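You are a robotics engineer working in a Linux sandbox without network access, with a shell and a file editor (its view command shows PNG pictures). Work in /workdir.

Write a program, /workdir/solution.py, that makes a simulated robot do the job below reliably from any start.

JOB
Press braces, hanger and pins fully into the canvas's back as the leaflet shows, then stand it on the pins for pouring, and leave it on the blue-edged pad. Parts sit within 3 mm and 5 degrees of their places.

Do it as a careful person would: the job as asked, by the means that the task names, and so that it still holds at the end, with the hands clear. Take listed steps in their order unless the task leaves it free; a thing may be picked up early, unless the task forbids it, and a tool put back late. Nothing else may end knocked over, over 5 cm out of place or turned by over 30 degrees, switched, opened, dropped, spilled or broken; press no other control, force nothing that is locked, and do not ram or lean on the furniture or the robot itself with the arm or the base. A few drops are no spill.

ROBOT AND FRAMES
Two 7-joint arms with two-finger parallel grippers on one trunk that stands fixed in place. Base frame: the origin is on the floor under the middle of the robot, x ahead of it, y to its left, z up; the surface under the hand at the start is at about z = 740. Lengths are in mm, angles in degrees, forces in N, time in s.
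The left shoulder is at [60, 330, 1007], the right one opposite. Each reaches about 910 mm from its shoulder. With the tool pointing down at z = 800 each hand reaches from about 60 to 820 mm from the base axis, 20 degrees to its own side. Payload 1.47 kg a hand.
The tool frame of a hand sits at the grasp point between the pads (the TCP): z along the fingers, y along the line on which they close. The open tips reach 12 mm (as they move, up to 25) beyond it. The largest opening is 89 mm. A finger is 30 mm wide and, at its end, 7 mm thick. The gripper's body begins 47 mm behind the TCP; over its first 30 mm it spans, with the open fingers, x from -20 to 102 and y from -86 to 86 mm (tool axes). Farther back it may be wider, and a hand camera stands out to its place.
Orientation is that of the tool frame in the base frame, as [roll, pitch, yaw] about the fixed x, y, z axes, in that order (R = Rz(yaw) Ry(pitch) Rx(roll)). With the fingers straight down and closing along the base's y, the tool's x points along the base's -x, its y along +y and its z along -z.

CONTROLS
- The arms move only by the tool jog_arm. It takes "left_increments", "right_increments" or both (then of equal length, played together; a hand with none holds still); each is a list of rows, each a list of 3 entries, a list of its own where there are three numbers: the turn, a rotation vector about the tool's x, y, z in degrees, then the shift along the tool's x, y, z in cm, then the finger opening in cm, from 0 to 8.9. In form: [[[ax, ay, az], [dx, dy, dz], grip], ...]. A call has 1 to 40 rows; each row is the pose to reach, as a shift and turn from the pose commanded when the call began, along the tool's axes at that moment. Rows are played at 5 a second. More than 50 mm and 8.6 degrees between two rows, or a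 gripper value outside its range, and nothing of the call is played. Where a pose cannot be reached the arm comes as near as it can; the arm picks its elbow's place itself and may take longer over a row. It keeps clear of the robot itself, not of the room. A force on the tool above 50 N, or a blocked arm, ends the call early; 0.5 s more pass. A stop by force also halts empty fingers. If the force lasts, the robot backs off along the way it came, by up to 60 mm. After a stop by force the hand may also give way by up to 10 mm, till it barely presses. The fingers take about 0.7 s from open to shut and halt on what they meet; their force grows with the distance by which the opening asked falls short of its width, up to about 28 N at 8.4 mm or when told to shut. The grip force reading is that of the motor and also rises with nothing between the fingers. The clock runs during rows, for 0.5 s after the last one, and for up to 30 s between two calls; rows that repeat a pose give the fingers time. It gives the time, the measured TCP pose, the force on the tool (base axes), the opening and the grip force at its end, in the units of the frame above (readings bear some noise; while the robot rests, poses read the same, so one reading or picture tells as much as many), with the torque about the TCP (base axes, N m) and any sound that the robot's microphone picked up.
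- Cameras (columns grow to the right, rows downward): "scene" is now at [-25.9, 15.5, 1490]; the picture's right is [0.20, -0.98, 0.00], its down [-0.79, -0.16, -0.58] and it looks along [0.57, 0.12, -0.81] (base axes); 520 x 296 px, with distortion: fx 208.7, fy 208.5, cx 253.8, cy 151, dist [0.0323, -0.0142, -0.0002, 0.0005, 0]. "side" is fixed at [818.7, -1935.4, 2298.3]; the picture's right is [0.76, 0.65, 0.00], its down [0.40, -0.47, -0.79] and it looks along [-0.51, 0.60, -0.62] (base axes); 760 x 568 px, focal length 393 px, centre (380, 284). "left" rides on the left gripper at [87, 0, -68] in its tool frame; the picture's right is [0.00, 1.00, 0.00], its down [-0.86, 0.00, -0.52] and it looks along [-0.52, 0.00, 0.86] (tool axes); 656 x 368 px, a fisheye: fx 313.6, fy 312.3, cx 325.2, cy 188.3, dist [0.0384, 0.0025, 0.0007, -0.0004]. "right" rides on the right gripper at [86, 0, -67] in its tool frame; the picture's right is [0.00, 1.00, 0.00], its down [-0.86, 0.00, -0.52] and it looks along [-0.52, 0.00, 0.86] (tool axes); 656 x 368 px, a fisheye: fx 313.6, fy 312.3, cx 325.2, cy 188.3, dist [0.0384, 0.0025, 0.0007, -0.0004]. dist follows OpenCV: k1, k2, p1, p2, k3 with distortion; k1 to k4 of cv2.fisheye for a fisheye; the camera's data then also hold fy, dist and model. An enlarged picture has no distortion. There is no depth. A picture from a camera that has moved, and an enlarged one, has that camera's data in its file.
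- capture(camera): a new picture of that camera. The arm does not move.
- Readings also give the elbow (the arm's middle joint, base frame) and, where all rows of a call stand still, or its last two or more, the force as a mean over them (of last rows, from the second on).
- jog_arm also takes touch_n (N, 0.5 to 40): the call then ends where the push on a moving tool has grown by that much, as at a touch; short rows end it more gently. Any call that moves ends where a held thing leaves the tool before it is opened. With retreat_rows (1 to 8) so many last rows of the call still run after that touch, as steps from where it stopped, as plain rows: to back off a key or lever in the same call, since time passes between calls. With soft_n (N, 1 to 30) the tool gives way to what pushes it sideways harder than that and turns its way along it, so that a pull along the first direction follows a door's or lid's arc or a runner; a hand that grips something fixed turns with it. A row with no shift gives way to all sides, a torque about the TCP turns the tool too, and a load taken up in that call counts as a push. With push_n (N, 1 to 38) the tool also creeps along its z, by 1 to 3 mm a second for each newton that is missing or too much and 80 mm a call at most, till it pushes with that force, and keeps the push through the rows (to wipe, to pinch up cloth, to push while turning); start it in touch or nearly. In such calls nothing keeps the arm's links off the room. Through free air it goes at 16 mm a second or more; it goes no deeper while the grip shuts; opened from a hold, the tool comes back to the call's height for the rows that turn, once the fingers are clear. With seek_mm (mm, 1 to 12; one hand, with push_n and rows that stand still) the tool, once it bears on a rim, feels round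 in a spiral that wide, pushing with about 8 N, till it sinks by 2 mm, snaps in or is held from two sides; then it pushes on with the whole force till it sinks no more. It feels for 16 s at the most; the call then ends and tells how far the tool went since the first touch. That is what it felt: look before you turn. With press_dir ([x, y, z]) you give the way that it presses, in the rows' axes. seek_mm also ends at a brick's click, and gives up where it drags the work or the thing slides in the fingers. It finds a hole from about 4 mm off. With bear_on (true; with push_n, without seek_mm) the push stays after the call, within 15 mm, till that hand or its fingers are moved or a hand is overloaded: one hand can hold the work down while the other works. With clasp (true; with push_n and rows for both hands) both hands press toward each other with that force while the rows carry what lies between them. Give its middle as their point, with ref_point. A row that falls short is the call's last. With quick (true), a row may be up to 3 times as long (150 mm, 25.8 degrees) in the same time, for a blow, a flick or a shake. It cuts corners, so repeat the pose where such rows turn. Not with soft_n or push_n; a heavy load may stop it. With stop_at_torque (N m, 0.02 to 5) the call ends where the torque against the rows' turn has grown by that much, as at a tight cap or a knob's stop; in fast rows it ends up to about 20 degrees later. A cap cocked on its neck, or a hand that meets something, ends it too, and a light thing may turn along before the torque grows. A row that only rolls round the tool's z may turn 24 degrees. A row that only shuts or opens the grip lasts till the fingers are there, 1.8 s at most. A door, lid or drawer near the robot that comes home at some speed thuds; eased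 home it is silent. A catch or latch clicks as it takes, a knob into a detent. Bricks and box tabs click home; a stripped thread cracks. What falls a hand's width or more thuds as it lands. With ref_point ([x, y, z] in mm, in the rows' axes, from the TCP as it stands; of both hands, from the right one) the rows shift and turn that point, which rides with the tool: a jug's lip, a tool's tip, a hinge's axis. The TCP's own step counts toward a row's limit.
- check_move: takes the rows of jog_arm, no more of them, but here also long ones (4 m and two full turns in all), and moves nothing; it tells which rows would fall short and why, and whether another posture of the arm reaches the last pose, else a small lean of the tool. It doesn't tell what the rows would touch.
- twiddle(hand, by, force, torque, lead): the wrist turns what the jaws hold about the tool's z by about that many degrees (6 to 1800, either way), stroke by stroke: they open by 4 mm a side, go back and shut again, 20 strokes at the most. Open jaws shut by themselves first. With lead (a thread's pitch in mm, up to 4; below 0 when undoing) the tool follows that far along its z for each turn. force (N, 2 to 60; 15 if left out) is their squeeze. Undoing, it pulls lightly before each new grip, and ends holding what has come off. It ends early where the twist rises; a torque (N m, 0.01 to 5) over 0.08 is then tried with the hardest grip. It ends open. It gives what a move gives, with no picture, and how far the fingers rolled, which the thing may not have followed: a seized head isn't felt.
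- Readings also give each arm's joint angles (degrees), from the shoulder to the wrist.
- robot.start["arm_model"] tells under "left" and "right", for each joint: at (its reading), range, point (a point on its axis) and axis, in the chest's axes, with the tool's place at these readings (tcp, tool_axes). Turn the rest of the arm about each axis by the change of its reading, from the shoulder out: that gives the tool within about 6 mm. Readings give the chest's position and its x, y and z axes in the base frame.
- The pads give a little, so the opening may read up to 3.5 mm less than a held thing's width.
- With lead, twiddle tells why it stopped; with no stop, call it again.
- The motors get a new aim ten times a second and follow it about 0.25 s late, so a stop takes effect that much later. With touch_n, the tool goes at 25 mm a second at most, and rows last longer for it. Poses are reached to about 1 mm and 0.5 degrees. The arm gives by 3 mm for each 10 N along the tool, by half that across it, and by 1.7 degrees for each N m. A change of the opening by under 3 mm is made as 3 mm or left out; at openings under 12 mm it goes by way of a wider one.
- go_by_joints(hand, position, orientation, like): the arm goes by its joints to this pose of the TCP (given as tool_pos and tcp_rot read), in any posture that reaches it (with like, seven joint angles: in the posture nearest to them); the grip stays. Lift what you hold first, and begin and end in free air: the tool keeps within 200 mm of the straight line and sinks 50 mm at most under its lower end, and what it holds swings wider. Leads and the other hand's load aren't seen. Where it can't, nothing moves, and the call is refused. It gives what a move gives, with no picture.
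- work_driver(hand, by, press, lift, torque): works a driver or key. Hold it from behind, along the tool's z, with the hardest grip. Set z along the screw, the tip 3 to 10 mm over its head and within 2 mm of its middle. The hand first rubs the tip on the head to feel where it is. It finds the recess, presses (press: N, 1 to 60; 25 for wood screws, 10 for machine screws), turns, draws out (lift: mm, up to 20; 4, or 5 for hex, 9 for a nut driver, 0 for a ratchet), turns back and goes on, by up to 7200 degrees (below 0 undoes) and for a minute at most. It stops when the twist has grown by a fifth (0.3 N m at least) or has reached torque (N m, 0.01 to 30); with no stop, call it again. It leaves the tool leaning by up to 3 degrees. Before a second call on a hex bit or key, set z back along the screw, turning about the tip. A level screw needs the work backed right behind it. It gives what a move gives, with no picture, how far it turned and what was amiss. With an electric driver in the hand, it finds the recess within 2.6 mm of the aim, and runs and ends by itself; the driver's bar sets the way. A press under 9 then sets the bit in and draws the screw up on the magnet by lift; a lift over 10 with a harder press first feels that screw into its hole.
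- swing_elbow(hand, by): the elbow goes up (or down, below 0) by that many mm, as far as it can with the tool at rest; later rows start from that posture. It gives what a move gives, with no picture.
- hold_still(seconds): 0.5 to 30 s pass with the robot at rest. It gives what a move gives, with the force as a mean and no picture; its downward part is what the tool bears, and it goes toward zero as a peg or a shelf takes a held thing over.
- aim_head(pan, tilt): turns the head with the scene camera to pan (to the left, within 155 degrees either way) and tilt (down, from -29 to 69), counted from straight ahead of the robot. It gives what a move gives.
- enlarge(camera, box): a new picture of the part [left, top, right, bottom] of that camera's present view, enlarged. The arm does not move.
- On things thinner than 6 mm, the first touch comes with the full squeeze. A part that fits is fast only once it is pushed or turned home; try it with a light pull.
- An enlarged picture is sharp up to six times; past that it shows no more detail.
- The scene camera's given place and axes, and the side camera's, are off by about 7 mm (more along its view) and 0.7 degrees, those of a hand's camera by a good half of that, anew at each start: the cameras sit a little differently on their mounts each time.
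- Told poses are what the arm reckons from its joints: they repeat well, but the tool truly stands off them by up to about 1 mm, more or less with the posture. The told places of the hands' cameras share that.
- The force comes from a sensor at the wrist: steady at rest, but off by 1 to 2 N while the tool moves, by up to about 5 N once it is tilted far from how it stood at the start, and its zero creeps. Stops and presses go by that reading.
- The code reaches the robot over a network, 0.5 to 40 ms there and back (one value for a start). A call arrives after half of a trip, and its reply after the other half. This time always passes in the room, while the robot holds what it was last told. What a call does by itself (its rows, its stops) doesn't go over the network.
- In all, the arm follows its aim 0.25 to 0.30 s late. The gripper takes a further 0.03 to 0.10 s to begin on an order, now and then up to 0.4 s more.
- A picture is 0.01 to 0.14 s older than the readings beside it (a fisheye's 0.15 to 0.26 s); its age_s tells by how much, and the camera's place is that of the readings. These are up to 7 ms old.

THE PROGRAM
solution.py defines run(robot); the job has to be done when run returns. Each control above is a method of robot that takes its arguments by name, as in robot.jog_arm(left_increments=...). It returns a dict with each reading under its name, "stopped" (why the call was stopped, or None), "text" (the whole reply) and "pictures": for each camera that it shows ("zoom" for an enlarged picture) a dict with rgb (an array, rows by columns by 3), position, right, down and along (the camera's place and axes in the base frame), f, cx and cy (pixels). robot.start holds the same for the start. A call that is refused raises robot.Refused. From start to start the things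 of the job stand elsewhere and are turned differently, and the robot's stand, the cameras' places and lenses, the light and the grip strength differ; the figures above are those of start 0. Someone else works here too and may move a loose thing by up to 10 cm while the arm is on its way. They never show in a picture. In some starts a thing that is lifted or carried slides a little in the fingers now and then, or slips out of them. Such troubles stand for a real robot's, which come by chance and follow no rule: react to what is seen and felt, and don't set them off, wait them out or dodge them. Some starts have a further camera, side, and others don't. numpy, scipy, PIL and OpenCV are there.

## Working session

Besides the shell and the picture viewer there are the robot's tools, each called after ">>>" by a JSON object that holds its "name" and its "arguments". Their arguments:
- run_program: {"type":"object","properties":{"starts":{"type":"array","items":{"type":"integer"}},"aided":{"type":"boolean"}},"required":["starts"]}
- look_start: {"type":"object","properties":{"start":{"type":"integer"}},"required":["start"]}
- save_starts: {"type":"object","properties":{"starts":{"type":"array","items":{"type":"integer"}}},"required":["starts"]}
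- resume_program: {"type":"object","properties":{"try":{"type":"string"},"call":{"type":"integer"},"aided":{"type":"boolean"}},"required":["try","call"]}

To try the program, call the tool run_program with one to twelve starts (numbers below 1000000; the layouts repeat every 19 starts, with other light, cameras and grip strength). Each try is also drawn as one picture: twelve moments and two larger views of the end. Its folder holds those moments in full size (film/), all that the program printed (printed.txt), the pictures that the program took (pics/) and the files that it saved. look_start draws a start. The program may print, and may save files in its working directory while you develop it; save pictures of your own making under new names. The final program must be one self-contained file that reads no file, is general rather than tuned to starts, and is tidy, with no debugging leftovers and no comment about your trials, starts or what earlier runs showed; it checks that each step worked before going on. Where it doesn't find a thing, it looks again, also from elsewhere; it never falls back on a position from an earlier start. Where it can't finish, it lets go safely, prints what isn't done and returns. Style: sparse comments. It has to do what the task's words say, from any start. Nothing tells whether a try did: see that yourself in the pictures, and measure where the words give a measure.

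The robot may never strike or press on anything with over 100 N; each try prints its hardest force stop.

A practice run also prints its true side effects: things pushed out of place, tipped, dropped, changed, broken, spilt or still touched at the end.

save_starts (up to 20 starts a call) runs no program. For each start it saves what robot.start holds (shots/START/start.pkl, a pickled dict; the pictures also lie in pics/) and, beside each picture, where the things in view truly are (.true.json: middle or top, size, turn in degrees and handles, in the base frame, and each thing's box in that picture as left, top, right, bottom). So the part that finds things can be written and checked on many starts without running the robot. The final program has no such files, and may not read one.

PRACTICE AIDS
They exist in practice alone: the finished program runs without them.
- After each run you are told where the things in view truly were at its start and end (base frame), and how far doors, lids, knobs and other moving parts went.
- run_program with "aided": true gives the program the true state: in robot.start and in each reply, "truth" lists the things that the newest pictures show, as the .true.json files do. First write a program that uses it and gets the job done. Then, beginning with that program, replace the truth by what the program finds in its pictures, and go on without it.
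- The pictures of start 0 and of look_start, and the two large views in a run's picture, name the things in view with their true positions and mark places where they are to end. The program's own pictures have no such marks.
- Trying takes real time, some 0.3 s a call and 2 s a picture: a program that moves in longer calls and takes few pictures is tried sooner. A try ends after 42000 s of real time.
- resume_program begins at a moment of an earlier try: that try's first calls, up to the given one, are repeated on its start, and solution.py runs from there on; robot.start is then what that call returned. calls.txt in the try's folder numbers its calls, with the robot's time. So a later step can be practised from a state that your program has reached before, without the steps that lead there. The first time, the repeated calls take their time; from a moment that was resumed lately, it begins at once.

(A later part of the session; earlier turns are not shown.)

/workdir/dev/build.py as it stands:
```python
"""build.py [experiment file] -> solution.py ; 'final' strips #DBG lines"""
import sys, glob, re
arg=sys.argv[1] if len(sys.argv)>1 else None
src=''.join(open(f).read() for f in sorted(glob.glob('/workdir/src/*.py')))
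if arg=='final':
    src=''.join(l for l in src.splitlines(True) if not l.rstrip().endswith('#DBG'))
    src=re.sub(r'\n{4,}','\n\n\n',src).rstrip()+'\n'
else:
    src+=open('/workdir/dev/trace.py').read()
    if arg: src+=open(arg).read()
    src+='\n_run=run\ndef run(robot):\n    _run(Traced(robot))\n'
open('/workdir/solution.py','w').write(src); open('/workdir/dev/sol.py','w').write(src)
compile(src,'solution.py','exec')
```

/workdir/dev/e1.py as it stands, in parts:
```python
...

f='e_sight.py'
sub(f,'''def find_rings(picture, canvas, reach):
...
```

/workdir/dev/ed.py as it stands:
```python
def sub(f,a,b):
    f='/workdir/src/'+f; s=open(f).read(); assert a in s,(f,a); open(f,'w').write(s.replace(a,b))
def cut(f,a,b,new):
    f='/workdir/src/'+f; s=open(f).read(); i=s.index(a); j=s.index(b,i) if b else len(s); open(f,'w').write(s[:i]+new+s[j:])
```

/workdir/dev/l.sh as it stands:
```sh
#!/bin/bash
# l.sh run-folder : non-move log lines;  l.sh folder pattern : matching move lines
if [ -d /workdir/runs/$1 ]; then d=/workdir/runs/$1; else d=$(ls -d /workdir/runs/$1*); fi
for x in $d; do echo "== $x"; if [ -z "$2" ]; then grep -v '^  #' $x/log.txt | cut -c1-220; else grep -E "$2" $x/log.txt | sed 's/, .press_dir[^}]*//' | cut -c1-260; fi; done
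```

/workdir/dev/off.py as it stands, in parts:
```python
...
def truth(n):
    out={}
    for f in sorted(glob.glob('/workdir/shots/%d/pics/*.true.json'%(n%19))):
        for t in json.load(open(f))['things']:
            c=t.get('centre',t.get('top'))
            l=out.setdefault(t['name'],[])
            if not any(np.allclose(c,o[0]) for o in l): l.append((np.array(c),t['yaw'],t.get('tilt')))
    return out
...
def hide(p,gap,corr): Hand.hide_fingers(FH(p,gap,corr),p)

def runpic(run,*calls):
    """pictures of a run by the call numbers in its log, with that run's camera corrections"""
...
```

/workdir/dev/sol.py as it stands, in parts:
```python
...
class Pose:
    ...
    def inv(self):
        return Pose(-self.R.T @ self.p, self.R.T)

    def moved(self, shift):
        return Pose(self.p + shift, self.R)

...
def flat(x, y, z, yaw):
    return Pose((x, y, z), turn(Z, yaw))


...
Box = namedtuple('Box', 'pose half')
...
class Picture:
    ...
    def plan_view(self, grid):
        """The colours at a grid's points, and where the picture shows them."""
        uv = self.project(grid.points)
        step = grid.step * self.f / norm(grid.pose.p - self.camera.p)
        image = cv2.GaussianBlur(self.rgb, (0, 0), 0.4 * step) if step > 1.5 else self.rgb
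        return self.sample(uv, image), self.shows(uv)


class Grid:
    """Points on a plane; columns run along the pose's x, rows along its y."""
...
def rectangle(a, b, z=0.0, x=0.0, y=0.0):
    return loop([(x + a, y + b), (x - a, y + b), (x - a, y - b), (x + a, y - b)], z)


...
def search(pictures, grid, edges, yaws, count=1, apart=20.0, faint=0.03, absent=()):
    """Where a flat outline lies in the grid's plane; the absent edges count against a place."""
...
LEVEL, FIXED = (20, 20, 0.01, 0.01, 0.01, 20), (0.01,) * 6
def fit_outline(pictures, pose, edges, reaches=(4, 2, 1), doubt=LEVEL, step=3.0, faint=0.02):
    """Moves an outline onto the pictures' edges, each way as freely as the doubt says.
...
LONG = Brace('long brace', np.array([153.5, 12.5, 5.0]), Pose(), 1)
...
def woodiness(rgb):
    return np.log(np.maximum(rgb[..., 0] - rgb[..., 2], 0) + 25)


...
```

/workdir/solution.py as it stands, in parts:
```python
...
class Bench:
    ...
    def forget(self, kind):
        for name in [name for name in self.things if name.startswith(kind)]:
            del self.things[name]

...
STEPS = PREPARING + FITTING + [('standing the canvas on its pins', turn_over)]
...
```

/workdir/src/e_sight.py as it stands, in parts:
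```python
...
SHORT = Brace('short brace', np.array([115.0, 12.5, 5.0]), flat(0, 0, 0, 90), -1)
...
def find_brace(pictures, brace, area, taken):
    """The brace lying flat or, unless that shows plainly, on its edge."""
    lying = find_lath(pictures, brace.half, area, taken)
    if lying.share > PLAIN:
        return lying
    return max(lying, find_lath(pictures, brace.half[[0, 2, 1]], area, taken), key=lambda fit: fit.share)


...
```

```bash
cd /workdir; cat dev/x.sh; ls runs/054_start88/state* runs/054_start93/state*; cat dev/trace.py | sed -n 1,200p | grep -n "def restore" -B2 -A25 | head -60; grep -n "TROUBLE\|lay out" runs/054_start88/log.txt | head -8 | cut -c1-200
```

```text
#!/bin/bash
# x.sh statefile expfile
cd /workdir; cat "$@" > dev/exp_tmp.py; python3 dev/build.py dev/exp_tmp.py
runs/054_start88/state10.py
runs/054_start88/state144.py
runs/054_start88/state173.py
runs/054_start88/state49.py
runs/054_start88/state59.py
runs/054_start88/state97.py
runs/054_start93/state11.py
runs/054_start93/state117.py
runs/054_start93/state147.py
runs/054_start93/state170.py
runs/054_start93/state46.py
runs/054_start93/state55.py
runs/054_start93/state94.py
37-    B=lambda d:'{'+','.join('%r:Box(%s,np.array(%s))'%(k,P(v.pose),list(map(float,v.half))) for k,v in d.items())+'}'
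38-    with open('state%d.py'%b.robot.n,'w') as f:
39:        f.write('RESUMED=%d\n'%b.robot.n); f.write('def restore(b):\n b.pad=%s\n b.things.update(%s)\n b.fitted.update(%s)\n b.put_canvas(%s)\n b.left.correction=%s\n b.right.correction=%s\n for h in (b.left,b.right): h.opening=0 if h.read("gripper_force")>5 else min(h.gap,OPEN)\n return %d\n'%(P(b.pad),B(b.things),B(b.fitted),P(b.canvas),P(b.left.correction),P(b.right.correction),getattr(b,'step',0)))
40-    dbg('STATE',b.robot.n,getattr(b,'step',0),'clock',b.readings['clock'])
179:lay out <[534.9 -50.9 758. ] [-0.  0. 90.]> 134.56 164.85
202:lay out <[534.9 -50.9 758. ] [-0.  0. 90.]> 6.67 1.82
224:lay out <[534.9 -50.9 758. ] [-0.  0. 90.]> 6.83 1.72
245:lay out <[534.9 -50.9 758. ] [-0.  0. 90.]> 6.91 1.77
259:TROUBLE laying out the canvas the canvas could not be laid out call 250
269:lay out <[534.9 -50.9 758. ] [-0.  0. 90.]> 6.87 1.78
288:lay out <[534.9 -50.9 758. ] [-0.  0. 90.]> 7.76 1.73
310:lay out <[534.9 -50.9 758. ] [-0.  0. 90.]> 6.78 1.87
```

```bash
cd /workdir; cat > /tmp/x.py <<'EOF'
del STEPS[10:]; del STEPS[7:9]
_restore=restore
def restore(b):
    k=_restore(b); b.forget('loose hanger'); return k
EOF
dev/x.sh runs/054_start88/state173.py /tmp/x.py; tail -12 solution.py | cut -c1-150
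```

```text
 b.left.correction=Pose([-0.7748396555434174, -2.792030860361626, 4.080531633274108],[[0.9999953504637691, -0.002875317475211363, -0.00101567724218862
 b.right.correction=Pose([1.2073651181895015, 2.249576508705348, -2.1343422035095374],[[0.9999706761102858, -0.007645578884693835, 0.00043822717404791
 for h in (b.left,b.right): h.opening=0 if h.read("gripper_force")>5 else min(h.gap,OPEN)
 return 6
del STEPS[10:]; del STEPS[7:9]
_restore=restore
def restore(b):
    k=_restore(b); b.forget('loose hanger'); return k

_run=run
def run(robot):
    _run(Traced(robot))
```

>>> {"name": "resume_program", "arguments": {"try": "runs/054_start88", "call": 173, "aided": true}}

```text
start 88: the program ran to its end; ended at 408 s after 151 calls; force stops 0; side effects: none; picture: runs/055_start88/film.png
truly, at the start (base frame, mm): blue-edged pad top [605.0, 20.0, 740.0], turned -90.0 degrees; pouring canvas middle [641.0, 31.0, 749.0], turned -105.0 degrees; long brace middle [692.0, 359.0, 765.0], turned -1.0 degrees; short brace middle [692.0, 303.0, 765.0], turned -91.0 degrees; sawtooth hanger middle [467.0, -253.0, 746.0], turned 110.0 degrees; red push pin middle [466.0, -315.0, 750.0], turned -177.0 degrees; red push pin middle [653.0, -430.0, 750.0], turned -87.0 degrees; red push pin middle [421.0, -385.0, 750.0], turned -173.0 degrees; red push pin middle [534.0, -401.0, 756.0], turned -98.0 degrees; pin block middle [569.0, -338.0, 750.0], turned -104.0 degrees; brace rest middle [692.0, 331.0, 750.0], turned -91.0 degrees
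truly, at the end (base frame, mm): blue-edged pad top [605.0, 20.0, 740.0], turned -90.0 degrees; pouring canvas middle [535.0, 70.0, 749.0], turned 90.0 degrees; long brace middle [692.0, 359.0, 765.0], turned -1.0 degrees; short brace middle [692.0, 303.0, 765.0], turned -91.0 degrees; sawtooth hanger middle [409.0, 70.0, 758.0], turned 89.0 degrees; red push pin middle [466.0, -315.0, 750.0], turned -177.0 degrees; red push pin middle [653.0, -430.0, 750.0], turned -87.0 degrees; red push pin middle [421.0, -385.0, 750.0], turned -173.0 degrees; red push pin middle [534.0, -401.0, 756.0], turned -98.0 degrees; pin block middle [569.0, -338.0, 750.0], turned -104.0 degrees
The canvas stands on its pins on the pad.
```

```bash
cd /workdir; dev/l.sh 055 'lay out|TROUBLE' | head; printf 'RESUMED=198\ndel STEPS[9:]\n' > /tmp/x.py; dev/x.sh runs/054_start93/state170.py /tmp/x.py
```

```text
== /workdir/runs/055_start88
lay out <[535.   19.1 758. ] [-0.  0. 90.]> 107.24 164.85
lay out <[535.   69.1 758. ] [-0.  0. 90.]> 50.38 2.02
lay out <[535.   69.1 758. ] [-0.  0. 90.]> 0.59 0.25
```

>>> {"name": "resume_program", "arguments": {"try": "runs/054_start93", "call": 198, "aided": true}}

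```text
start 93: the program ran to its end; ended at 1715 s after 811 calls; force stops 0; side effects: none; picture: runs/056_start93/film.png
truly, at the start (base frame, mm): blue-edged pad top [605.0, 120.0, 740.0], turned -90.0 degrees; pouring canvas middle [618.0, 134.0, 749.0], turned -171.0 degrees; long brace middle [601.0, 486.0, 765.0], turned -18.0 degrees; short brace middle [583.0, 433.0, 765.0], turned -108.0 degrees; sawtooth hanger middle [785.0, -250.0, 746.0], turned 113.0 degrees; red push pin middle [450.0, -319.0, 750.0], turned 172.0 degrees; red push pin middle [440.0, -219.0, 750.0], turned 146.0 degrees; red push pin middle [588.0, -281.0, 750.0], turned -84.0 degrees; red push pin middle [417.0, -143.0, 750.0], turned -109.0 degrees; brace rest middle [592.0, 459.0, 750.0], turned -108.0 degrees; pin block middle [580.0, -195.0, 750.0], turned -90.0 degrees; leaflet middle [952.0, 162.0, 873.0], turned -90.0 degrees
truly, at the end (base frame, mm): blue-edged pad top [605.0, 120.0, 740.0], turned -90.0 degrees; pouring canvas middle [536.0, 89.0, 749.0], turned 90.0 degrees; long brace middle [535.0, 229.0, 762.0], turned -70.0 degrees; short brace middle [583.0, 433.0, 765.0], turned -108.0 degrees; sawtooth hanger middle [785.0, -250.0, 746.0], turned 113.0 degrees; red push pin middle [450.0, -319.0, 750.0], turned 172.0 degrees; red push pin middle [440.0, -219.0, 750.0], turned 146.0 degrees; red push pin middle [588.0, -281.0, 750.0], turned -84.0 degrees; red push pin middle [417.0, -143.0, 750.0], turned -109.0 degrees; brace rest middle [592.0, 459.0, 750.0], turned -108.0 degrees
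While fitting the long brace: the long brace was not found.
While fitting the long brace: the long brace was not found.
While fitting the long brace: the long brace was not found.
While fitting the long brace: the long brace was not found.
While fitting the long brace: the long brace was not found.
While fitting the long brace: the long brace was not found.
While fitting the long brace: the long brace was not found.
While fitting the long brace: the long brace was not found.
While fitting the long brace: the long brace was not found.
While fitting the long brace: the long brace was not found.
Not done: fitting the long brace, fitting the short brace.
```

```bash
cd /workdir; grep -n "lath\|TROUBLE\| pic " runs/056_start93/log.txt | head -24 | cut -c1-230; sed -n 1,40p runs/056_start93/printed.txt | head -3
```

```text
6:  #208 pic {'camera': 'left', 'box': [127, 0, 528, 364]}
10:  #213 pic {'camera': 'left', 'box': [137, 8, 518, 350]}
13:  #217 pic {'camera': 'left', 'box': [166, 0, 487, 368]}
14:lath [153.5  12.5   5. ] [(0.04, <[616.4 317.5 740. ] [-0.   0.2 -0.1]>), (0.03, <[592.4 317.7 740.4] [-0.   0.1 -0.1]>), (0.0, <[667.4 352.8 765.5] [-0.  -1.3  0.4]>)]
15:lath [153.5   5.   12.5] [(0.08, <[590.9 260.7 757.1] [-0.  -0.6  0.2]>), (0.08, <[588.9 260.6 757. ] [-0.  -0.6  0.2]>), (0.0, <[603.7 279.8 771.4] [-0.  -1.   0.4]>)]
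18:  #221 pic {'camera': 'left', 'box': [86, 0, 567, 368]}
21:  #225 pic {'camera': 'left', 'box': [94, 0, 558, 368]}
24:  #229 pic {'camera': 'left', 'box': [123, 0, 530, 368]}
25:lath [153.5  12.5   5. ] [(0.0, <[672.8 333.4 757.3] [ 0.  -0.1 -0.1]>), (0.0, <[694.6 333.3 757.3] [ 0.  -0.1 -0.1]>), (0.0, <[543.4 -90.5 773.3] [-0.  -1.7  1.1]>)]
26:lath [153.5   5.   12.5] [(0.17, <[430.7 110.7 766.8] [ 0.   2.3 90.3]>), (0.15, <[436.4  80.1 782.1] [ 0.  -0.8 87.4]>), (0.13, <[429.7  90.8 761.4] [ 0.   1.7 90.2]>)]
29:  #233 pic {'camera': 'left', 'box': [188, 45, 466, 312]}
32:  #237 pic {'camera': 'left', 'box': [238, 39, 418, 318]}
35:  #241 pic {'camera': 'left', 'box': [173, 60, 479, 298]}
36:lath [153.5  12.5   5. ] [(0.17, <[408.4 112.8 750.9] [  0.    1.7 -90.3]>), (0.17, <[408.4 112.8 751. ] [ 0.  -1.7 89.7]>), (0.12, <[409.9 112.8 764.8] [ -0.   -3.3 -89.8]>)]
37:lath [153.5   5.   12.5] [(0.21, <[428.8 101.6 786.3] [-0.   0.4 89.9]>), (0.18, <[418.5 101.7 788.2] [ 0.   1.2 90.3]>), (0.18, <[402.4 109.9 765. ] [ -0.   -0.7 -90. ]>)]
41:  #246 pic {'camera': 'left', 'box': [132, 0, 522, 368]}
44:  #250 pic {'camera': 'left', 'box': [143, 0, 514, 368]}
47:  #254 pic {'camera': 'left', 'box': [149, 0, 506, 368]}
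48:lath [153.5  12.5   5. ] [(0.11, <[483.  856.1 768.8] [ 0.  -0.3 -0.4]>), (0.1, <[496.3 856.6 767.5] [ 0.  -1.4 -0.9]>), (0.09, <[497.2 855.2 753.1] [0.  0.1 0.4]>)]
49:lath [153.5   5.   12.5] [(0.3, <[741. 831. 753.] [ 0.  -1.3 -0.5]>), (0.26, <[494.8 830.2 755.8] [-0.   0.1  0. ]>), (0.26, <[738.7 832.7 747.7] [ 0.  -1.2 -0.4]>)]
51:  #257 pic {'camera': 'left', 'box': [190, 39, 457, 319]}
53:  #260 pic {'camera': 'left', 'box': [195, 52, 445, 334]}
56:  #264 pic {'camera': 'left', 'box': [190, 49, 448, 342]}
57:lath [153.5  12.5   5. ] [(0.18, <[830.7 849.9 754.9] [  0.    4.3 179.2]>), (0.11, <[657.9 850.  759.5] [ -0.   -0.1 178.8]>), (0.08, <[669.4 849.1 761.9] [  0.    0.9 178.2]>)]
While fitting the long brace: the long brace was not found.
While fitting the long brace: the long brace was not found.
While fitting the long brace: the long brace was not found.
```

```bash
cd /workdir; cat > /tmp/v.py <<'EOF'
from off import *
for run,calls in (('054_start93',(225,229,233)),('056_start93',(221,225,229))):
    P=runpic(run,*calls)
    if run[2]=='6':
        c=runpic('054_start93',225)[0]; corr=c.told.inv()@c.camera
        for p in P: p.camera=p.told@corr
    for p in P: hide(p,89,p.told.inv()@p.camera)
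    pad=flat(*truth(93)['blue-edged pad'][0][0],0)
    area=Box(pad@Pose((10,0,0)),np.array((270,250)))
    a,b,c=LONG.half
    def wood(grid):
        views = [picture.plan_view(grid) for picture in P]
        seen = sum(shown for _, shown in views)
        return np.ma.array(sum(woodiness(rgb) * shown for rgb, shown in views) / np.maximum(seen, 1), mask=seen == 0)
    edges = rectangle(a, b) + 3 * rectangle(a, b)[1::2]
    beyond = [((s * (a + 6), y, 0), (s * (a + 46), y, 0)) for s in (1, -1) for y in (b, -b)]
    for floor in (18,3):
        grid = Grid(area.pose.moved((floor + 2 * c) * Z), area.half, 2)
        table=np.ma.median(wood(grid)); print('table',table)
        for s,p in search(P,grid,edges,np.arange(0,180,1.5),6,12,absent=beyond):
            if abs(p.yaw-109)<5:
                pose,sh=fit_outline(P,p,edges,(8,4,2,1),(8,5,10,0.01,3,3))
                level = [wood(Grid(pose @ Pose(x * X), (8, 0.6 * b), 2)).filled(0).mean() for x in (a + 12, a - 12, a / 2, -a / 2, 12 - a, -12 - a)]
                print(floor,round(s,2),p,pose,np.round(level,2),np.round([fit_outline(P, pose, [edge], (1.2,), FIXED, b / 6)[1] for edge in rectangle(a, b)],2))
            else: print('   ',round(s,2),p)
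EOF
dev/py /tmp/v.py
```

```text
table 4.153867721557617
    0.61 <[671. 326. 768.] [0.  0.  1.5]>
    0.56 <[547. -94. 768.] [0. 0. 0.]>
18 0.55 <[535. 230. 768.] [  0.    0.  109.5]> <[535.2 228.8 766. ] [ -0.   -4.7 109.8]> [2.87 2.86 4.74 4.66 4.72 4.34] [0.82 0.78 0.84 0.  ]
    0.55 <[685. 326. 768.] [0.  0.  1.5]>
    0.54 <[431. 108. 768.] [ 0.   0.  97.5]>
    0.54 <[449.  74. 768.] [ 0.  0. 90.]>
table 4.165428479512533
    0.62 <[673. 336. 753.] [0.  0.  1.5]>
    0.57 <[ 541. -104.  753.] [  0.    0.  178.5]>
    0.55 <[689. 336. 753.] [0.  0.  1.5]>
3 0.53 <[539. 226. 753.] [  0.   0. 108.]> <[538.6 225.7 758.1] [ -0.   -1.6 108.8]> [3.24 2.5  4.75 4.66 4.68 4.36] [0.46 0.49 0.62 0.  ]
    0.51 <[443.  78. 753.] [ 0.  0. 90.]>
    0.51 <[445. 108. 753.] [ 0.   0.  91.5]>
table 4.145520528157552
    0.62 <[671. 326. 768.] [0.  0.  1.5]>
    0.56 <[547. -94. 768.] [0. 0. 0.]>
    0.56 <[685. 326. 768.] [0.  0.  1.5]>
18 0.55 <[535. 230. 768.] [  0.    0.  109.5]> <[535.1 228.6 765.6] [ -0.   -5.  109.9]> [3.09 3.01 4.74 4.65 4.7  4.32] [0.82 0.69 0.86 0.91]
    0.54 <[431. 108. 768.] [ 0.   0.  97.5]>
    0.54 <[449.  74. 768.] [ 0.  0. 90.]>
table 4.156469424565634
    0.62 <[673. 336. 753.] [0.  0.  1.5]>
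    0.57 <[ 541. -104.  753.] [0. 0. 0.]>
    0.55 <[689. 336. 753.] [0.  0.  1.5]>
3 0.53 <[537. 230. 753.] [  0.   0. 108.]> <[536.7 229.9 758.7] [ -0.   -1.5 108.9]> [3.27 2.9  4.75 4.65 4.7  4.32] [0.43 0.76 0.59 0.  ]
    0.51 <[443.  78. 753.] [ 0.  0. 90.]>
    0.51 <[445. 108. 753.] [ 0.   0.  91.5]>
```

```bash
cd /workdir; cat > /tmp/e.py <<'EOF'
from ed import *
sub('e_sight.py',"""        level = [wood(Grid(pose @ Pose(x * X), (8, 0.6 * b), 2)).filled(0).mean()
                 for x in (a + 12, a - 12, a / 2, -a / 2, 12 - a, -12 - a)]
""","""        patches = [wood(Grid(pose @ Pose(x * X), (8, 0.6 * b), 2)) for x in (a + 12, a - 12, a / 2, -a / 2, 12 - a, -12 - a)]
        level = [patch.mean() if patch.count() else table + 0.2 for patch in patches]
""")
EOF
cd dev; ./py /tmp/e.py; cd ..; python3 dev/build.py; cat > /tmp/v.py <<'EOF'
from off import *
pad=flat(*truth(93)['blue-edged pad'][0][0],0)
for run,calls,area in (('054_start93',(212,217,221),Box(pad@Pose((10,340,0)),np.array((270,200)))),('054_start93',(225,229,233),Box(pad@Pose((10,0,0)),np.array((270,250)))),('056_start93',(221,225,229),Box(pad@Pose((10,0,0)),np.array((270,250))))):
    P=runpic(run,*calls)
    if run[2]=='6':
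        c=runpic('054_start93',225)[0]; corr=c.told.inv()@c.camera
        for p in P: p.camera=p.told@corr
    for p in P: hide(p,89,p.told.inv()@p.camera)
    l=find_brace(P,LONG,area,[Box(flat(583,433,765,-18),SHORT.half)]); print('=>',l.top,l.half,l.share)
EOF
dev/py /tmp/v.py | cut -c1-220
```

```text
lath [153.5  12.5   5. ] [(0.07, <[594.2 324.9 758.3] [-0.  -2.3  1.1]>), (0.07, <[616.5 318.1 740.9] [-0.   0.8 -0.3]>), (0.02, <[592.5 318.7 742.4] [-0.  -0.7  0.2]>)]
lath [153.5   5.   12.5] [(0.13, <[606.8 275.7 780.1] [-0.   0.3 -0.4]>), (0.1, <[520.  261.5 757.4] [  -0.     1.  -179.6]>), (0.09, <[571.6 261.4 757.6] [-0.  -0.3  0. ]>)]
=> <[606.8 275.7 780.1] [-0.   0.3 -0.4]> [153.5   5.   12.5] 0.13295174862995002
lath [153.5  12.5   5. ] [(0.28, <[535.2 228.8 766. ] [ -0.   -4.7 109.8]>), (0.21, <[538.6 225.7 758.1] [ -0.   -1.6 108.8]>), (0.19, <[535.5 229.  767.5] [ 10.3  -4.6 109.8]>)]
lath [153.5   5.   12.5] [(0.18, <[431.2 113.9 768.6] [ 0.   3.9 90.6]>), (0.15, <[436.7  84.1 784. ] [ 0.   0.5 87.5]>), (0.0, <[445.3  65.7 782.7] [ 0.   0.1 87.5]>)]
=> <[535.2 228.8 766. ] [ -0.   -4.7 109.8]> [153.5  12.5   5. ] 0.28077715779403095
lath [153.5  12.5   5. ] [(0.69, <[535.1 228.6 765.6] [ -0.   -5.  109.9]>), (0.25, <[536.7 229.9 758.7] [ -0.   -1.5 108.9]>), (0.0, <[672.6 333.5 756.7] [ 0.  -0.2 -0.1]>)]
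=> <[535.1 228.6 765.6] [ -0.   -5.  109.9]> [153.5  12.5   5. ] 0.6915111351748033
```

>>> {"name": "run_program", "arguments": {"starts": [94,95,96,97,98,99,100,101,102,103,104,105], "aided": true}}

```text
start 94: the program ran to its end; ended at 1058 s after 766 calls; force stops 0; side effects: none; picture: runs/057_start94/film.png
truly, at the start (base frame, mm): blue-edged pad top [505.0, 20.0, 740.0], turned -90.0 degrees; pouring canvas middle [526.0, -2.0, 749.0], turned 14.0 degrees; long brace middle [490.0, 399.0, 765.0], turned -22.0 degrees; short brace middle [468.0, 347.0, 765.0], turned -112.0 degrees; sawtooth hanger middle [666.0, -235.0, 746.0], turned -43.0 degrees; red push pin middle [361.0, -269.0, 750.0], turned 109.0 degrees; red push pin middle [534.0, -381.0, 750.0], turned -92.0 degrees; red push pin middle [504.0, -430.0, 750.0], turned -35.0 degrees; red push pin middle [366.0, -322.0, 750.0], turned 85.0 degrees; pin block middle [480.0, -295.0, 750.0], turned -90.0 degrees; brace rest middle [479.0, 373.0, 750.0], turned -112.0 degrees; leaflet middle [848.0, 7.0, 873.0], turned -89.0 degrees
truly, at the end (base frame, mm): blue-edged pad top [505.0, 20.0, 740.0], turned -90.0 degrees; pouring canvas middle [494.0, -10.0, 781.0], turned 90.0 degrees; long brace middle [494.0, -10.0, 777.0], turned -90.0 degrees; short brace middle [494.0, -10.0, 777.0], turned -90.0 degrees; sawtooth hanger middle [620.0, -9.0, 772.0], turned 90.0 degrees; red push pin middle [616.0, -168.0, 762.0], turned -99.0 degrees; red push pin middle [373.0, 148.0, 761.0], turned -50.0 degrees; red push pin middle [375.0, -170.0, 762.0], turned -88.0 degrees; red push pin middle [614.0, 150.0, 762.0], turned -134.0 degrees; brace rest middle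 [479.0, 373.0, 750.0], turned -112.0 degrees; pin block middle [480.0, -295.0, 750.0], turned -90.0 degrees
While standing the canvas on its pins: the canvas slipped in the fingers.
The canvas stands on its pins on the pad.

start 95: the program ran to its end; ended at 1261 s after 977 calls; force stops 0; side effects: none; picture: runs/057_start95/film.png
truly, at the start (base frame, mm): blue-edged pad top [555.0, 170.0, 740.0], turned -90.0 degrees; pouring canvas middle [537.0, 176.0, 749.0], turned 12.0 degrees; long brace middle [556.0, 511.0, 765.0], turned 17.0 degrees; short brace middle [573.0, 457.0, 765.0], turned -73.0 degrees; sawtooth hanger middle [658.0, -286.0, 746.0], turned 73.0 degrees; red push pin middle [465.0, -203.0, 750.0], turned -89.0 degrees; red push pin middle [653.0, -155.0, 750.0], turned -53.0 degrees; red push pin middle [625.0, -220.0, 750.0], turned -75.0 degrees; red push pin middle [493.0, -286.0, 750.0], turned -97.0 degrees; pin block middle [547.0, -139.0, 750.0], turned -97.0 degrees
truly, at the end (base frame, mm): blue-edged pad top [555.0, 170.0, 740.0], turned -90.0 degrees; pouring canvas middle [546.0, 166.0, 781.0], turned 100.0 degrees; long brace middle [546.0, 166.0, 777.0], turned -80.0 degrees; short brace middle [546.0, 166.0, 777.0], turned -80.0 degrees; sawtooth hanger middle [670.0, 188.0, 772.0], turned 100.0 degrees; red push pin middle [400.0, 302.0, 762.0], turned -85.0 degrees; red push pin middle [692.0, 30.0, 761.0], turned -121.0 degrees; red push pin middle [637.0, 343.0, 762.0], turned -124.0 degrees; red push pin middle [455.0, -12.0, 761.0], turned -85.0 degrees; brace rest middle [564.0, 484.0, 750.0], turned -73.0 degrees
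While fitting the fourth pin: the pin slipped in the fingers.
While standing the canvas on its pins: the canvas slipped in the fingers.
The canvas stands on its pins on the pad.

start 96: the program ran to its end; ended at 1084 s after 832 calls; force stops 0; side effects: none; picture: runs/057_start96/film.png
truly, at the start (base frame, mm): blue-edged pad top [505.0, 120.0, 740.0], turned -90.0 degrees; pouring canvas middle [490.0, 149.0, 749.0], turned 69.0 degrees; long brace middle [554.0, 501.0, 765.0], turned -19.0 degrees; short brace middle [536.0, 448.0, 765.0], turned -109.0 degrees; sawtooth hanger middle [444.0, -145.0, 746.0], turned -94.0 degrees; red push pin middle [328.0, -235.0, 750.0], turned -178.0 degrees; red push pin middle [375.0, -187.0, 750.0], turned -22.0 degrees; red push pin middle [712.0, -161.0, 750.0], turned -145.0 degrees; red push pin middle [511.0, -283.0, 750.0], turned -94.0 degrees; pin block middle [606.0, -149.0, 750.0], turned -97.0 degrees; brace rest middle [545.0, 475.0, 750.0], turned -109.0 degrees
truly, at the end (base frame, mm): blue-edged pad top [505.0, 120.0, 740.0], turned -90.0 degrees; pouring canvas middle [492.0, 120.0, 781.0], turned 100.0 degrees; long brace middle [492.0, 120.0, 777.0], turned -80.0 degrees; short brace middle [492.0, 120.0, 777.0], turned -80.0 degrees; sawtooth hanger middle [617.0, 142.0, 772.0], turned 100.0 degrees; red push pin middle [584.0, 297.0, 761.0], turned -110.0 degrees; red push pin middle [401.0, -57.0, 761.0], turned 57.0 degrees; red push pin middle [346.0, 256.0, 762.0], turned -82.0 degrees; red push pin middle [639.0, -16.0, 762.0], turned -176.0 degrees; brace rest middle [545.0, 475.0, 750.0], turned -109.0 degrees
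While fitting the third pin: the pin slipped in the fingers.
The canvas stands on its pins on the pad.

start 97: the program ran to its end; ended at 1087 s after 808 calls; force stops 1, the hardest at 50 N; side effects: none; picture: runs/057_start97/film.png
truly, at the start (base frame, mm): blue-edged pad top [505.0, 20.0, 740.0], turned -90.0 degrees; pouring canvas middle [497.0, 17.0, 749.0], turned -6.0 degrees; long brace middle [413.0, 376.0, 765.0], turned 1.0 degrees; short brace middle [414.0, 320.0, 765.0], turned -89.0 degrees; sawtooth hanger middle [634.0, -292.0, 746.0], turned -119.0 degrees; red push pin middle [591.0, -378.0, 750.0], turned -71.0 degrees; red push pin middle [337.0, -270.0, 750.0], turned -157.0 degrees; red push pin middle [535.0, -386.0, 750.0], turned -62.0 degrees; red push pin middle [441.0, -428.0, 750.0], turned -139.0 degrees; pin block middle [480.0, -295.0, 750.0], turned -90.0 degrees; brace rest middle [414.0, 348.0, 750.0], turned -89.0 degrees; leaflet middle [832.0, 23.0, 873.0], turned -88.0 degrees
truly, at the end (base frame, mm): blue-edged pad top [505.0, 20.0, 740.0], turned -90.0 degrees; pouring canvas middle [490.0, -13.0, 781.0], turned 89.0 degrees; long brace middle [490.0, -13.0, 777.0], turned -91.0 degrees; short brace middle [490.0, -13.0, 777.0], turned -91.0 degrees; sawtooth hanger middle [616.0, -15.0, 772.0], turned 89.0 degrees; red push pin middle [609.0, -174.0, 761.0], turned -168.0 degrees; red push pin middle [612.0, 144.0, 762.0], turned -135.0 degrees; red push pin middle [371.0, 147.0, 761.0], turned -48.0 degrees; red push pin middle [368.0, -171.0, 762.0], turned -90.0 degrees; brace rest middle [414.0, 348.0, 750.0], turned -89.0 degrees; pin block middle [480.0, -295.0, 750.0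], turned -90.0 degrees
While fitting the long brace: the long brace slipped in the fingers.
The canvas stands on its pins on the pad.

start 98: the program ran to its end; ended at 990 s after 734 calls; force stops 1, the hardest at 50 N; side effects: none; picture: runs/057_start98/film.png
truly, at the start (base frame, mm): blue-edged pad top [655.0, -30.0, 740.0], turned -90.0 degrees; pouring canvas middle [664.0, -20.0, 749.0], turned -45.0 degrees; long brace middle [694.0, 327.0, 765.0], turned -2.0 degrees; short brace middle [691.0, 271.0, 765.0], turned -92.0 degrees; sawtooth hanger middle [534.0, -286.0, 746.0], turned 54.0 degrees; red push pin middle [676.0, -459.0, 750.0], turned -143.0 degrees; red push pin middle [758.0, -295.0, 750.0], turned -60.0 degrees; red push pin middle [498.0, -340.0, 750.0], turned -139.0 degrees; red push pin middle [525.0, -455.0, 750.0], turned -153.0 degrees; brace rest middle [693.0, 299.0, 750.0], turned -92.0 degrees; pin block middle [630.0, -345.0, 750.0], turned -90.0 degrees
truly, at the end (base frame, mm): blue-edged pad top [655.0, -30.0, 740.0], turned -90.0 degrees; pouring canvas middle [644.0, 0.0, 781.0], turned 90.0 degrees; long brace middle [644.0, 0.0, 777.0], turned -90.0 degrees; short brace middle [644.0, 0.0, 777.0], turned -90.0 degrees; sawtooth hanger middle [770.0, 0.0, 772.0], turned 90.0 degrees; red push pin middle [765.0, 159.0, 762.0], turned -108.0 degrees; red push pin middle [764.0, -159.0, 762.0], turned 119.0 degrees; red push pin middle [524.0, 160.0, 761.0], turned -75.0 degrees; red push pin middle [523.0, -158.0, 762.0], turned 60.0 degrees; pin block middle [630.0, -345.0, 750.0], turned -90.0 degrees
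The canvas stands on its pins on the pad.

start 99: the program ran to its end; ended at 1098 s after 820 calls; force stops 0; side effects: none; picture: runs/057_start99/film.png
truly, at the start (base frame, mm): blue-edged pad top [655.0, 120.0, 740.0], turned -90.0 degrees; pouring canvas middle [647.0, 158.0, 749.0], turned -95.0 degrees; long brace middle [595.0, 469.0, 765.0], turned 4.0 degrees; short brace middle [599.0, 413.0, 765.0], turned -86.0 degrees; sawtooth hanger middle [487.0, -200.0, 746.0], turned -164.0 degrees; red push pin middle [715.0, -93.0, 757.0], turned 80.0 degrees; red push pin middle [597.0, -309.0, 750.0], turned -35.0 degrees; red push pin middle [791.0, -179.0, 750.0], turned -103.0 degrees; red push pin middle [507.0, -294.0, 750.0], turned -161.0 degrees; pin block middle [625.0, -159.0, 750.0], turned -90.0 degrees; brace rest middle [597.0, 441.0, 750.0], turned -86.0 degrees
truly, at the end (base frame, mm): blue-edged pad top [655.0, 120.0, 740.0], turned -90.0 degrees; pouring canvas middle [644.0, 118.0, 781.0], turned 90.0 degrees; long brace middle [644.0, 118.0, 777.0], turned -90.0 degrees; short brace middle [644.0, 118.0, 777.0], turned -90.0 degrees; sawtooth hanger middle [770.0, 118.0, 772.0], turned 90.0 degrees; red push pin middle [523.0, 277.0, 761.0], turned -44.0 degrees; red push pin middle [764.0, -41.0, 761.0], turned -122.0 degrees; red push pin middle [764.0, 277.0, 762.0], turned -110.0 degrees; red push pin middle [523.0, -41.0, 762.0], turned -42.0 degrees; brace rest middle [597.0, 441.0, 750.0], turned -86.0 degrees
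The canvas stands on its pins on the pad.

start 100: the program ran to its end; ended at 1159 s after 866 calls; force stops 1, the hardest at 50 N; side effects: none; picture: runs/057_start100/film.png
truly, at the start (base frame, mm): blue-edged pad top [655.0, 170.0, 740.0], turned -90.0 degrees; pouring canvas middle [699.0, 174.0, 749.0], turned -90.0 degrees; long brace middle [648.0, 516.0, 765.0], turned 15.0 degrees; short brace middle [663.0, 462.0, 765.0], turned -75.0 degrees; sawtooth hanger middle [738.0, -289.0, 746.0], turned -80.0 degrees; red push pin middle [548.0, -229.0, 750.0], turned 141.0 degrees; red push pin middle [758.0, -80.0, 750.0], turned 31.0 degrees; red push pin middle [580.0, -221.0, 750.0], turned -123.0 degrees; red push pin middle [621.0, -255.0, 750.0], turned -33.0 degrees; pin block middle [630.0, -145.0, 750.0], turned -90.0 degrees; brace rest middle [656.0, 489.0, 750.0], turned -75.0 degrees
truly, at the end (base frame, mm): blue-edged pad top [655.0, 170.0, 740.0], turned -90.0 degrees; pouring canvas middle [646.0, 142.0, 781.0], turned 90.0 degrees; long brace middle [646.0, 142.0, 777.0], turned 90.0 degrees; short brace middle [646.0, 142.0, 777.0], turned -90.0 degrees; sawtooth hanger middle [772.0, 142.0, 772.0], turned 90.0 degrees; red push pin middle [526.0, -17.0, 761.0], turned -33.0 degrees; red push pin middle [767.0, -17.0, 762.0], turned -82.0 degrees; red push pin middle [525.0, 301.0, 762.0], turned -64.0 degrees; red push pin middle [766.0, 301.0, 762.0], turned -106.0 degrees; brace rest middle [656.0, 489.0, 750.0], turned -75.0 degrees
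While fitting the third pin: the fingers met something over the pin.
While fitting the fourth pin: the fingers met something over the pin.
The canvas stands on its pins on the pad.

start 101: the program ran to its end; ended at 1201 s after 908 calls; force stops 1, the hardest at 50 N; side effects: none; picture: runs/057_start101/film.png
truly, at the start (base frame, mm): blue-edged pad top [705.0, 70.0, 740.0], turned -90.0 degrees; pouring canvas middle [665.0, 78.0, 749.0], turned 93.0 degrees; long brace middle [656.0, 422.0, 765.0], turned -2.0 degrees; short brace middle [654.0, 366.0, 765.0], turned -92.0 degrees; sawtooth hanger middle [810.0, -212.0, 746.0], turned 138.0 degrees; red push pin middle [527.0, -307.0, 750.0], turned -163.0 degrees; red push pin middle [650.0, -161.0, 750.0], turned 79.0 degrees; red push pin middle [593.0, -332.0, 750.0], turned -85.0 degrees; red push pin middle [572.0, -243.0, 750.0], turned -151.0 degrees; pin block middle [677.0, -234.0, 750.0], turned -93.0 degrees; brace rest middle [655.0, 394.0, 750.0], turned -92.0 degrees
truly, at the end (base frame, mm): blue-edged pad top [705.0, 70.0, 740.0], turned -90.0 degrees; pouring canvas middle [655.0, 69.0, 781.0], turned 90.0 degrees; long brace middle [655.0, 69.0, 777.0], turned -90.0 degrees; short brace middle [655.0, 69.0, 777.0], turned -90.0 degrees; red push pin middle [535.0, -89.0, 761.0], turned 33.0 degrees; red push pin middle [776.0, -90.0, 762.0], turned 179.0 degrees; red push pin middle [776.0, 228.0, 762.0], turned -135.0 degrees; red push pin middle [535.0, 229.0, 762.0], turned -17.0 degrees
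The canvas stands on its pins on the pad.

start 102: the program ran to its end; ended at 1176 s after 869 calls; force stops 1, the hardest at 50 N; side effects: none; picture: runs/057_start102/film.png
truly, at the start (base frame, mm): blue-edged pad top [655.0, -30.0, 740.0], turned -90.0 degrees; pouring canvas middle [677.0, 31.0, 749.0], turned 179.0 degrees; long brace middle [633.0, 290.0, 765.0], turned 3.0 degrees; short brace middle [636.0, 234.0, 765.0], turned -87.0 degrees; sawtooth hanger middle [683.0, -508.0, 746.0], turned -43.0 degrees; red push pin middle [521.0, -414.0, 750.0], turned -178.0 degrees; red push pin middle [648.0, -354.0, 750.0], turned -170.0 degrees; red push pin middle [767.0, -302.0, 750.0], turned -118.0 degrees; red push pin middle [659.0, -390.0, 750.0], turned -51.0 degrees; pin block middle [548.0, -329.0, 750.0], turned -90.0 degrees; brace rest middle [634.0, 262.0, 750.0], turned -87.0 degrees
truly, at the end (base frame, mm): blue-edged pad top [655.0, -30.0, 740.0], turned -90.0 degrees; pouring canvas middle [646.0, -1.0, 781.0], turned 90.0 degrees; long brace middle [646.0, -1.0, 777.0], turned -90.0 degrees; short brace middle [646.0, -1.0, 777.0], turned -90.0 degrees; sawtooth hanger middle [772.0, -1.0, 772.0], turned 90.0 degrees; red push pin middle [527.0, -161.0, 762.0], turned 48.0 degrees; red push pin middle [525.0, 157.0, 761.0], turned -48.0 degrees; red push pin middle [766.0, 158.0, 762.0], turned -134.0 degrees; red push pin middle [768.0, -160.0, 762.0], turned 116.0 degrees; pin block middle [548.0, -329.0, 750.0], turned -90.0 degrees
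The canvas stands on its pins on the pad.

start 103: the program ran to its end; ended at 1110 s after 861 calls; force stops 1, the hardest at 50 N; side effects: none; picture: runs/057_start103/film.png
truly, at the start (base frame, mm): blue-edged pad top [605.0, 170.0, 740.0], turned -90.0 degrees; pouring canvas middle [604.0, 154.0, 749.0], turned 105.0 degrees; long brace middle [558.0, 543.0, 765.0], turned -22.0 degrees; short brace middle [537.0, 491.0, 765.0], turned -112.0 degrees; sawtooth hanger middle [629.0, -116.0, 746.0], turned -38.0 degrees; red push pin middle [719.0, -131.0, 750.0], turned 77.0 degrees; red push pin middle [592.0, -199.0, 757.0], turned -3.0 degrees; red push pin middle [475.0, -239.0, 750.0], turned -113.0 degrees; red push pin middle [418.0, -257.0, 750.0], turned -177.0 degrees; pin block middle [490.0, -148.0, 750.0], turned -91.0 degrees; brace rest middle [548.0, 517.0, 750.0], turned -112.0 degrees
truly, at the end (base frame, mm): blue-edged pad top [605.0, 170.0, 740.0], turned -90.0 degrees; pouring canvas middle [593.0, 139.0, 781.0], turned 90.0 degrees; long brace middle [593.0, 139.0, 777.0], turned -90.0 degrees; short brace middle [593.0, 139.0, 777.0], turned -90.0 degrees; sawtooth hanger middle [719.0, 140.0, 772.0], turned 90.0 degrees; red push pin middle [471.0, 298.0, 762.0], turned 60.0 degrees; red push pin middle [714.0, -19.0, 762.0], turned -138.0 degrees; red push pin middle [712.0, 299.0, 762.0], turned -115.0 degrees; red push pin middle [473.0, -20.0, 762.0], turned 31.0 degrees; brace rest middle [548.0, 517.0, 750.0], turned -112.0 degrees
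While fitting the fourth pin: the pin slipped in the fingers.
The canvas stands on its pins on the pad.

start 104: the program ran to its end; ended at 1103 s after 833 calls; force stops 0; side effects: none; picture: runs/057_start104/film.png
truly, at the start (base frame, mm): blue-edged pad top [505.0, 20.0, 740.0], turned -90.0 degrees; pouring canvas middle [497.0, 46.0, 749.0], turned 97.0 degrees; long brace middle [550.0, 371.0, 765.0], turned -13.0 degrees; short brace middle [538.0, 316.0, 765.0], turned -103.0 degrees; sawtooth hanger middle [340.0, -419.0, 746.0], turned -1.0 degrees; red push pin middle [590.0, -350.0, 750.0], turned -176.0 degrees; red push pin middle [628.0, -291.0, 750.0], turned -139.0 degrees; red push pin middle [369.0, -319.0, 750.0], turned 178.0 degrees; red push pin middle [421.0, -427.0, 750.0], turned -91.0 degrees; pin block middle [480.0, -295.0, 750.0], turned -90.0 degrees; brace rest middle [544.0, 344.0, 750.0], turned -103.0 degrees; leaflet middle [792.0, 77.0, 873.0], turned -90.0 degrees
truly, at the end (base frame, mm): blue-edged pad top [505.0, 20.0, 740.0], turned -90.0 degrees; pouring canvas middle [494.0, -9.0, 781.0], turned 90.0 degrees; long brace middle [494.0, -9.0, 777.0], turned -90.0 degrees; short brace middle [494.0, -9.0, 777.0], turned -90.0 degrees; sawtooth hanger middle [620.0, -9.0, 772.0], turned 90.0 degrees; red push pin middle [615.0, -168.0, 761.0], turned -87.0 degrees; red push pin middle [614.0, 150.0, 762.0], turned -105.0 degrees; red push pin middle [373.0, 149.0, 761.0], turned -15.0 degrees; red push pin middle [374.0, -169.0, 762.0], turned -116.0 degrees; pin block middle [480.0, -295.0, 750.0], turned -90.0 degrees; brace rest middle [544.0, 344.0, 750.0], turned -103.0 degrees
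While fitting the long brace: the long brace slipped in the fingers.
The canvas stands on its pins on the pad.

start 105: the program ran to its end; ended at 1067 s after 793 calls; force stops 1, the hardest at 50 N; side effects: none; picture: runs/057_start105/film.png
truly, at the start (base frame, mm): blue-edged pad top [705.0, -30.0, 740.0], turned -90.0 degrees; pouring canvas middle [692.0, 13.0, 749.0], turned -93.0 degrees; long brace middle [643.0, 341.0, 765.0], turned -8.0 degrees; short brace middle [635.0, 286.0, 765.0], turned -98.0 degrees; sawtooth hanger middle [559.0, -430.0, 746.0], turned -57.0 degrees; red push pin middle [821.0, -363.0, 750.0], turned -32.0 degrees; red push pin middle [655.0, -488.0, 750.0], turned -24.0 degrees; red push pin middle [779.0, -418.0, 750.0], turned -5.0 degrees; red push pin middle [549.0, -324.0, 750.0], turned -151.0 degrees
truly, at the end (base frame, mm): blue-edged pad top [705.0, -30.0, 740.0], turned -90.0 degrees; pouring canvas middle [680.0, -1.0, 781.0], turned 90.0 degrees; long brace middle [680.0, -1.0, 777.0], turned -90.0 degrees; short brace middle [680.0, -1.0, 777.0], turned 90.0 degrees; sawtooth hanger middle [806.0, 0.0, 772.0], turned 90.0 degrees; red push pin middle [558.0, 158.0, 762.0], turned -75.0 degrees; red push pin middle [799.0, 159.0, 762.0], turned -135.0 degrees; red push pin middle [801.0, -159.0, 762.0], turned -79.0 degrees; red push pin middle [560.0, -160.0, 761.0], turned 49.0 degrees
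The canvas stands on its pins on the pad.
```

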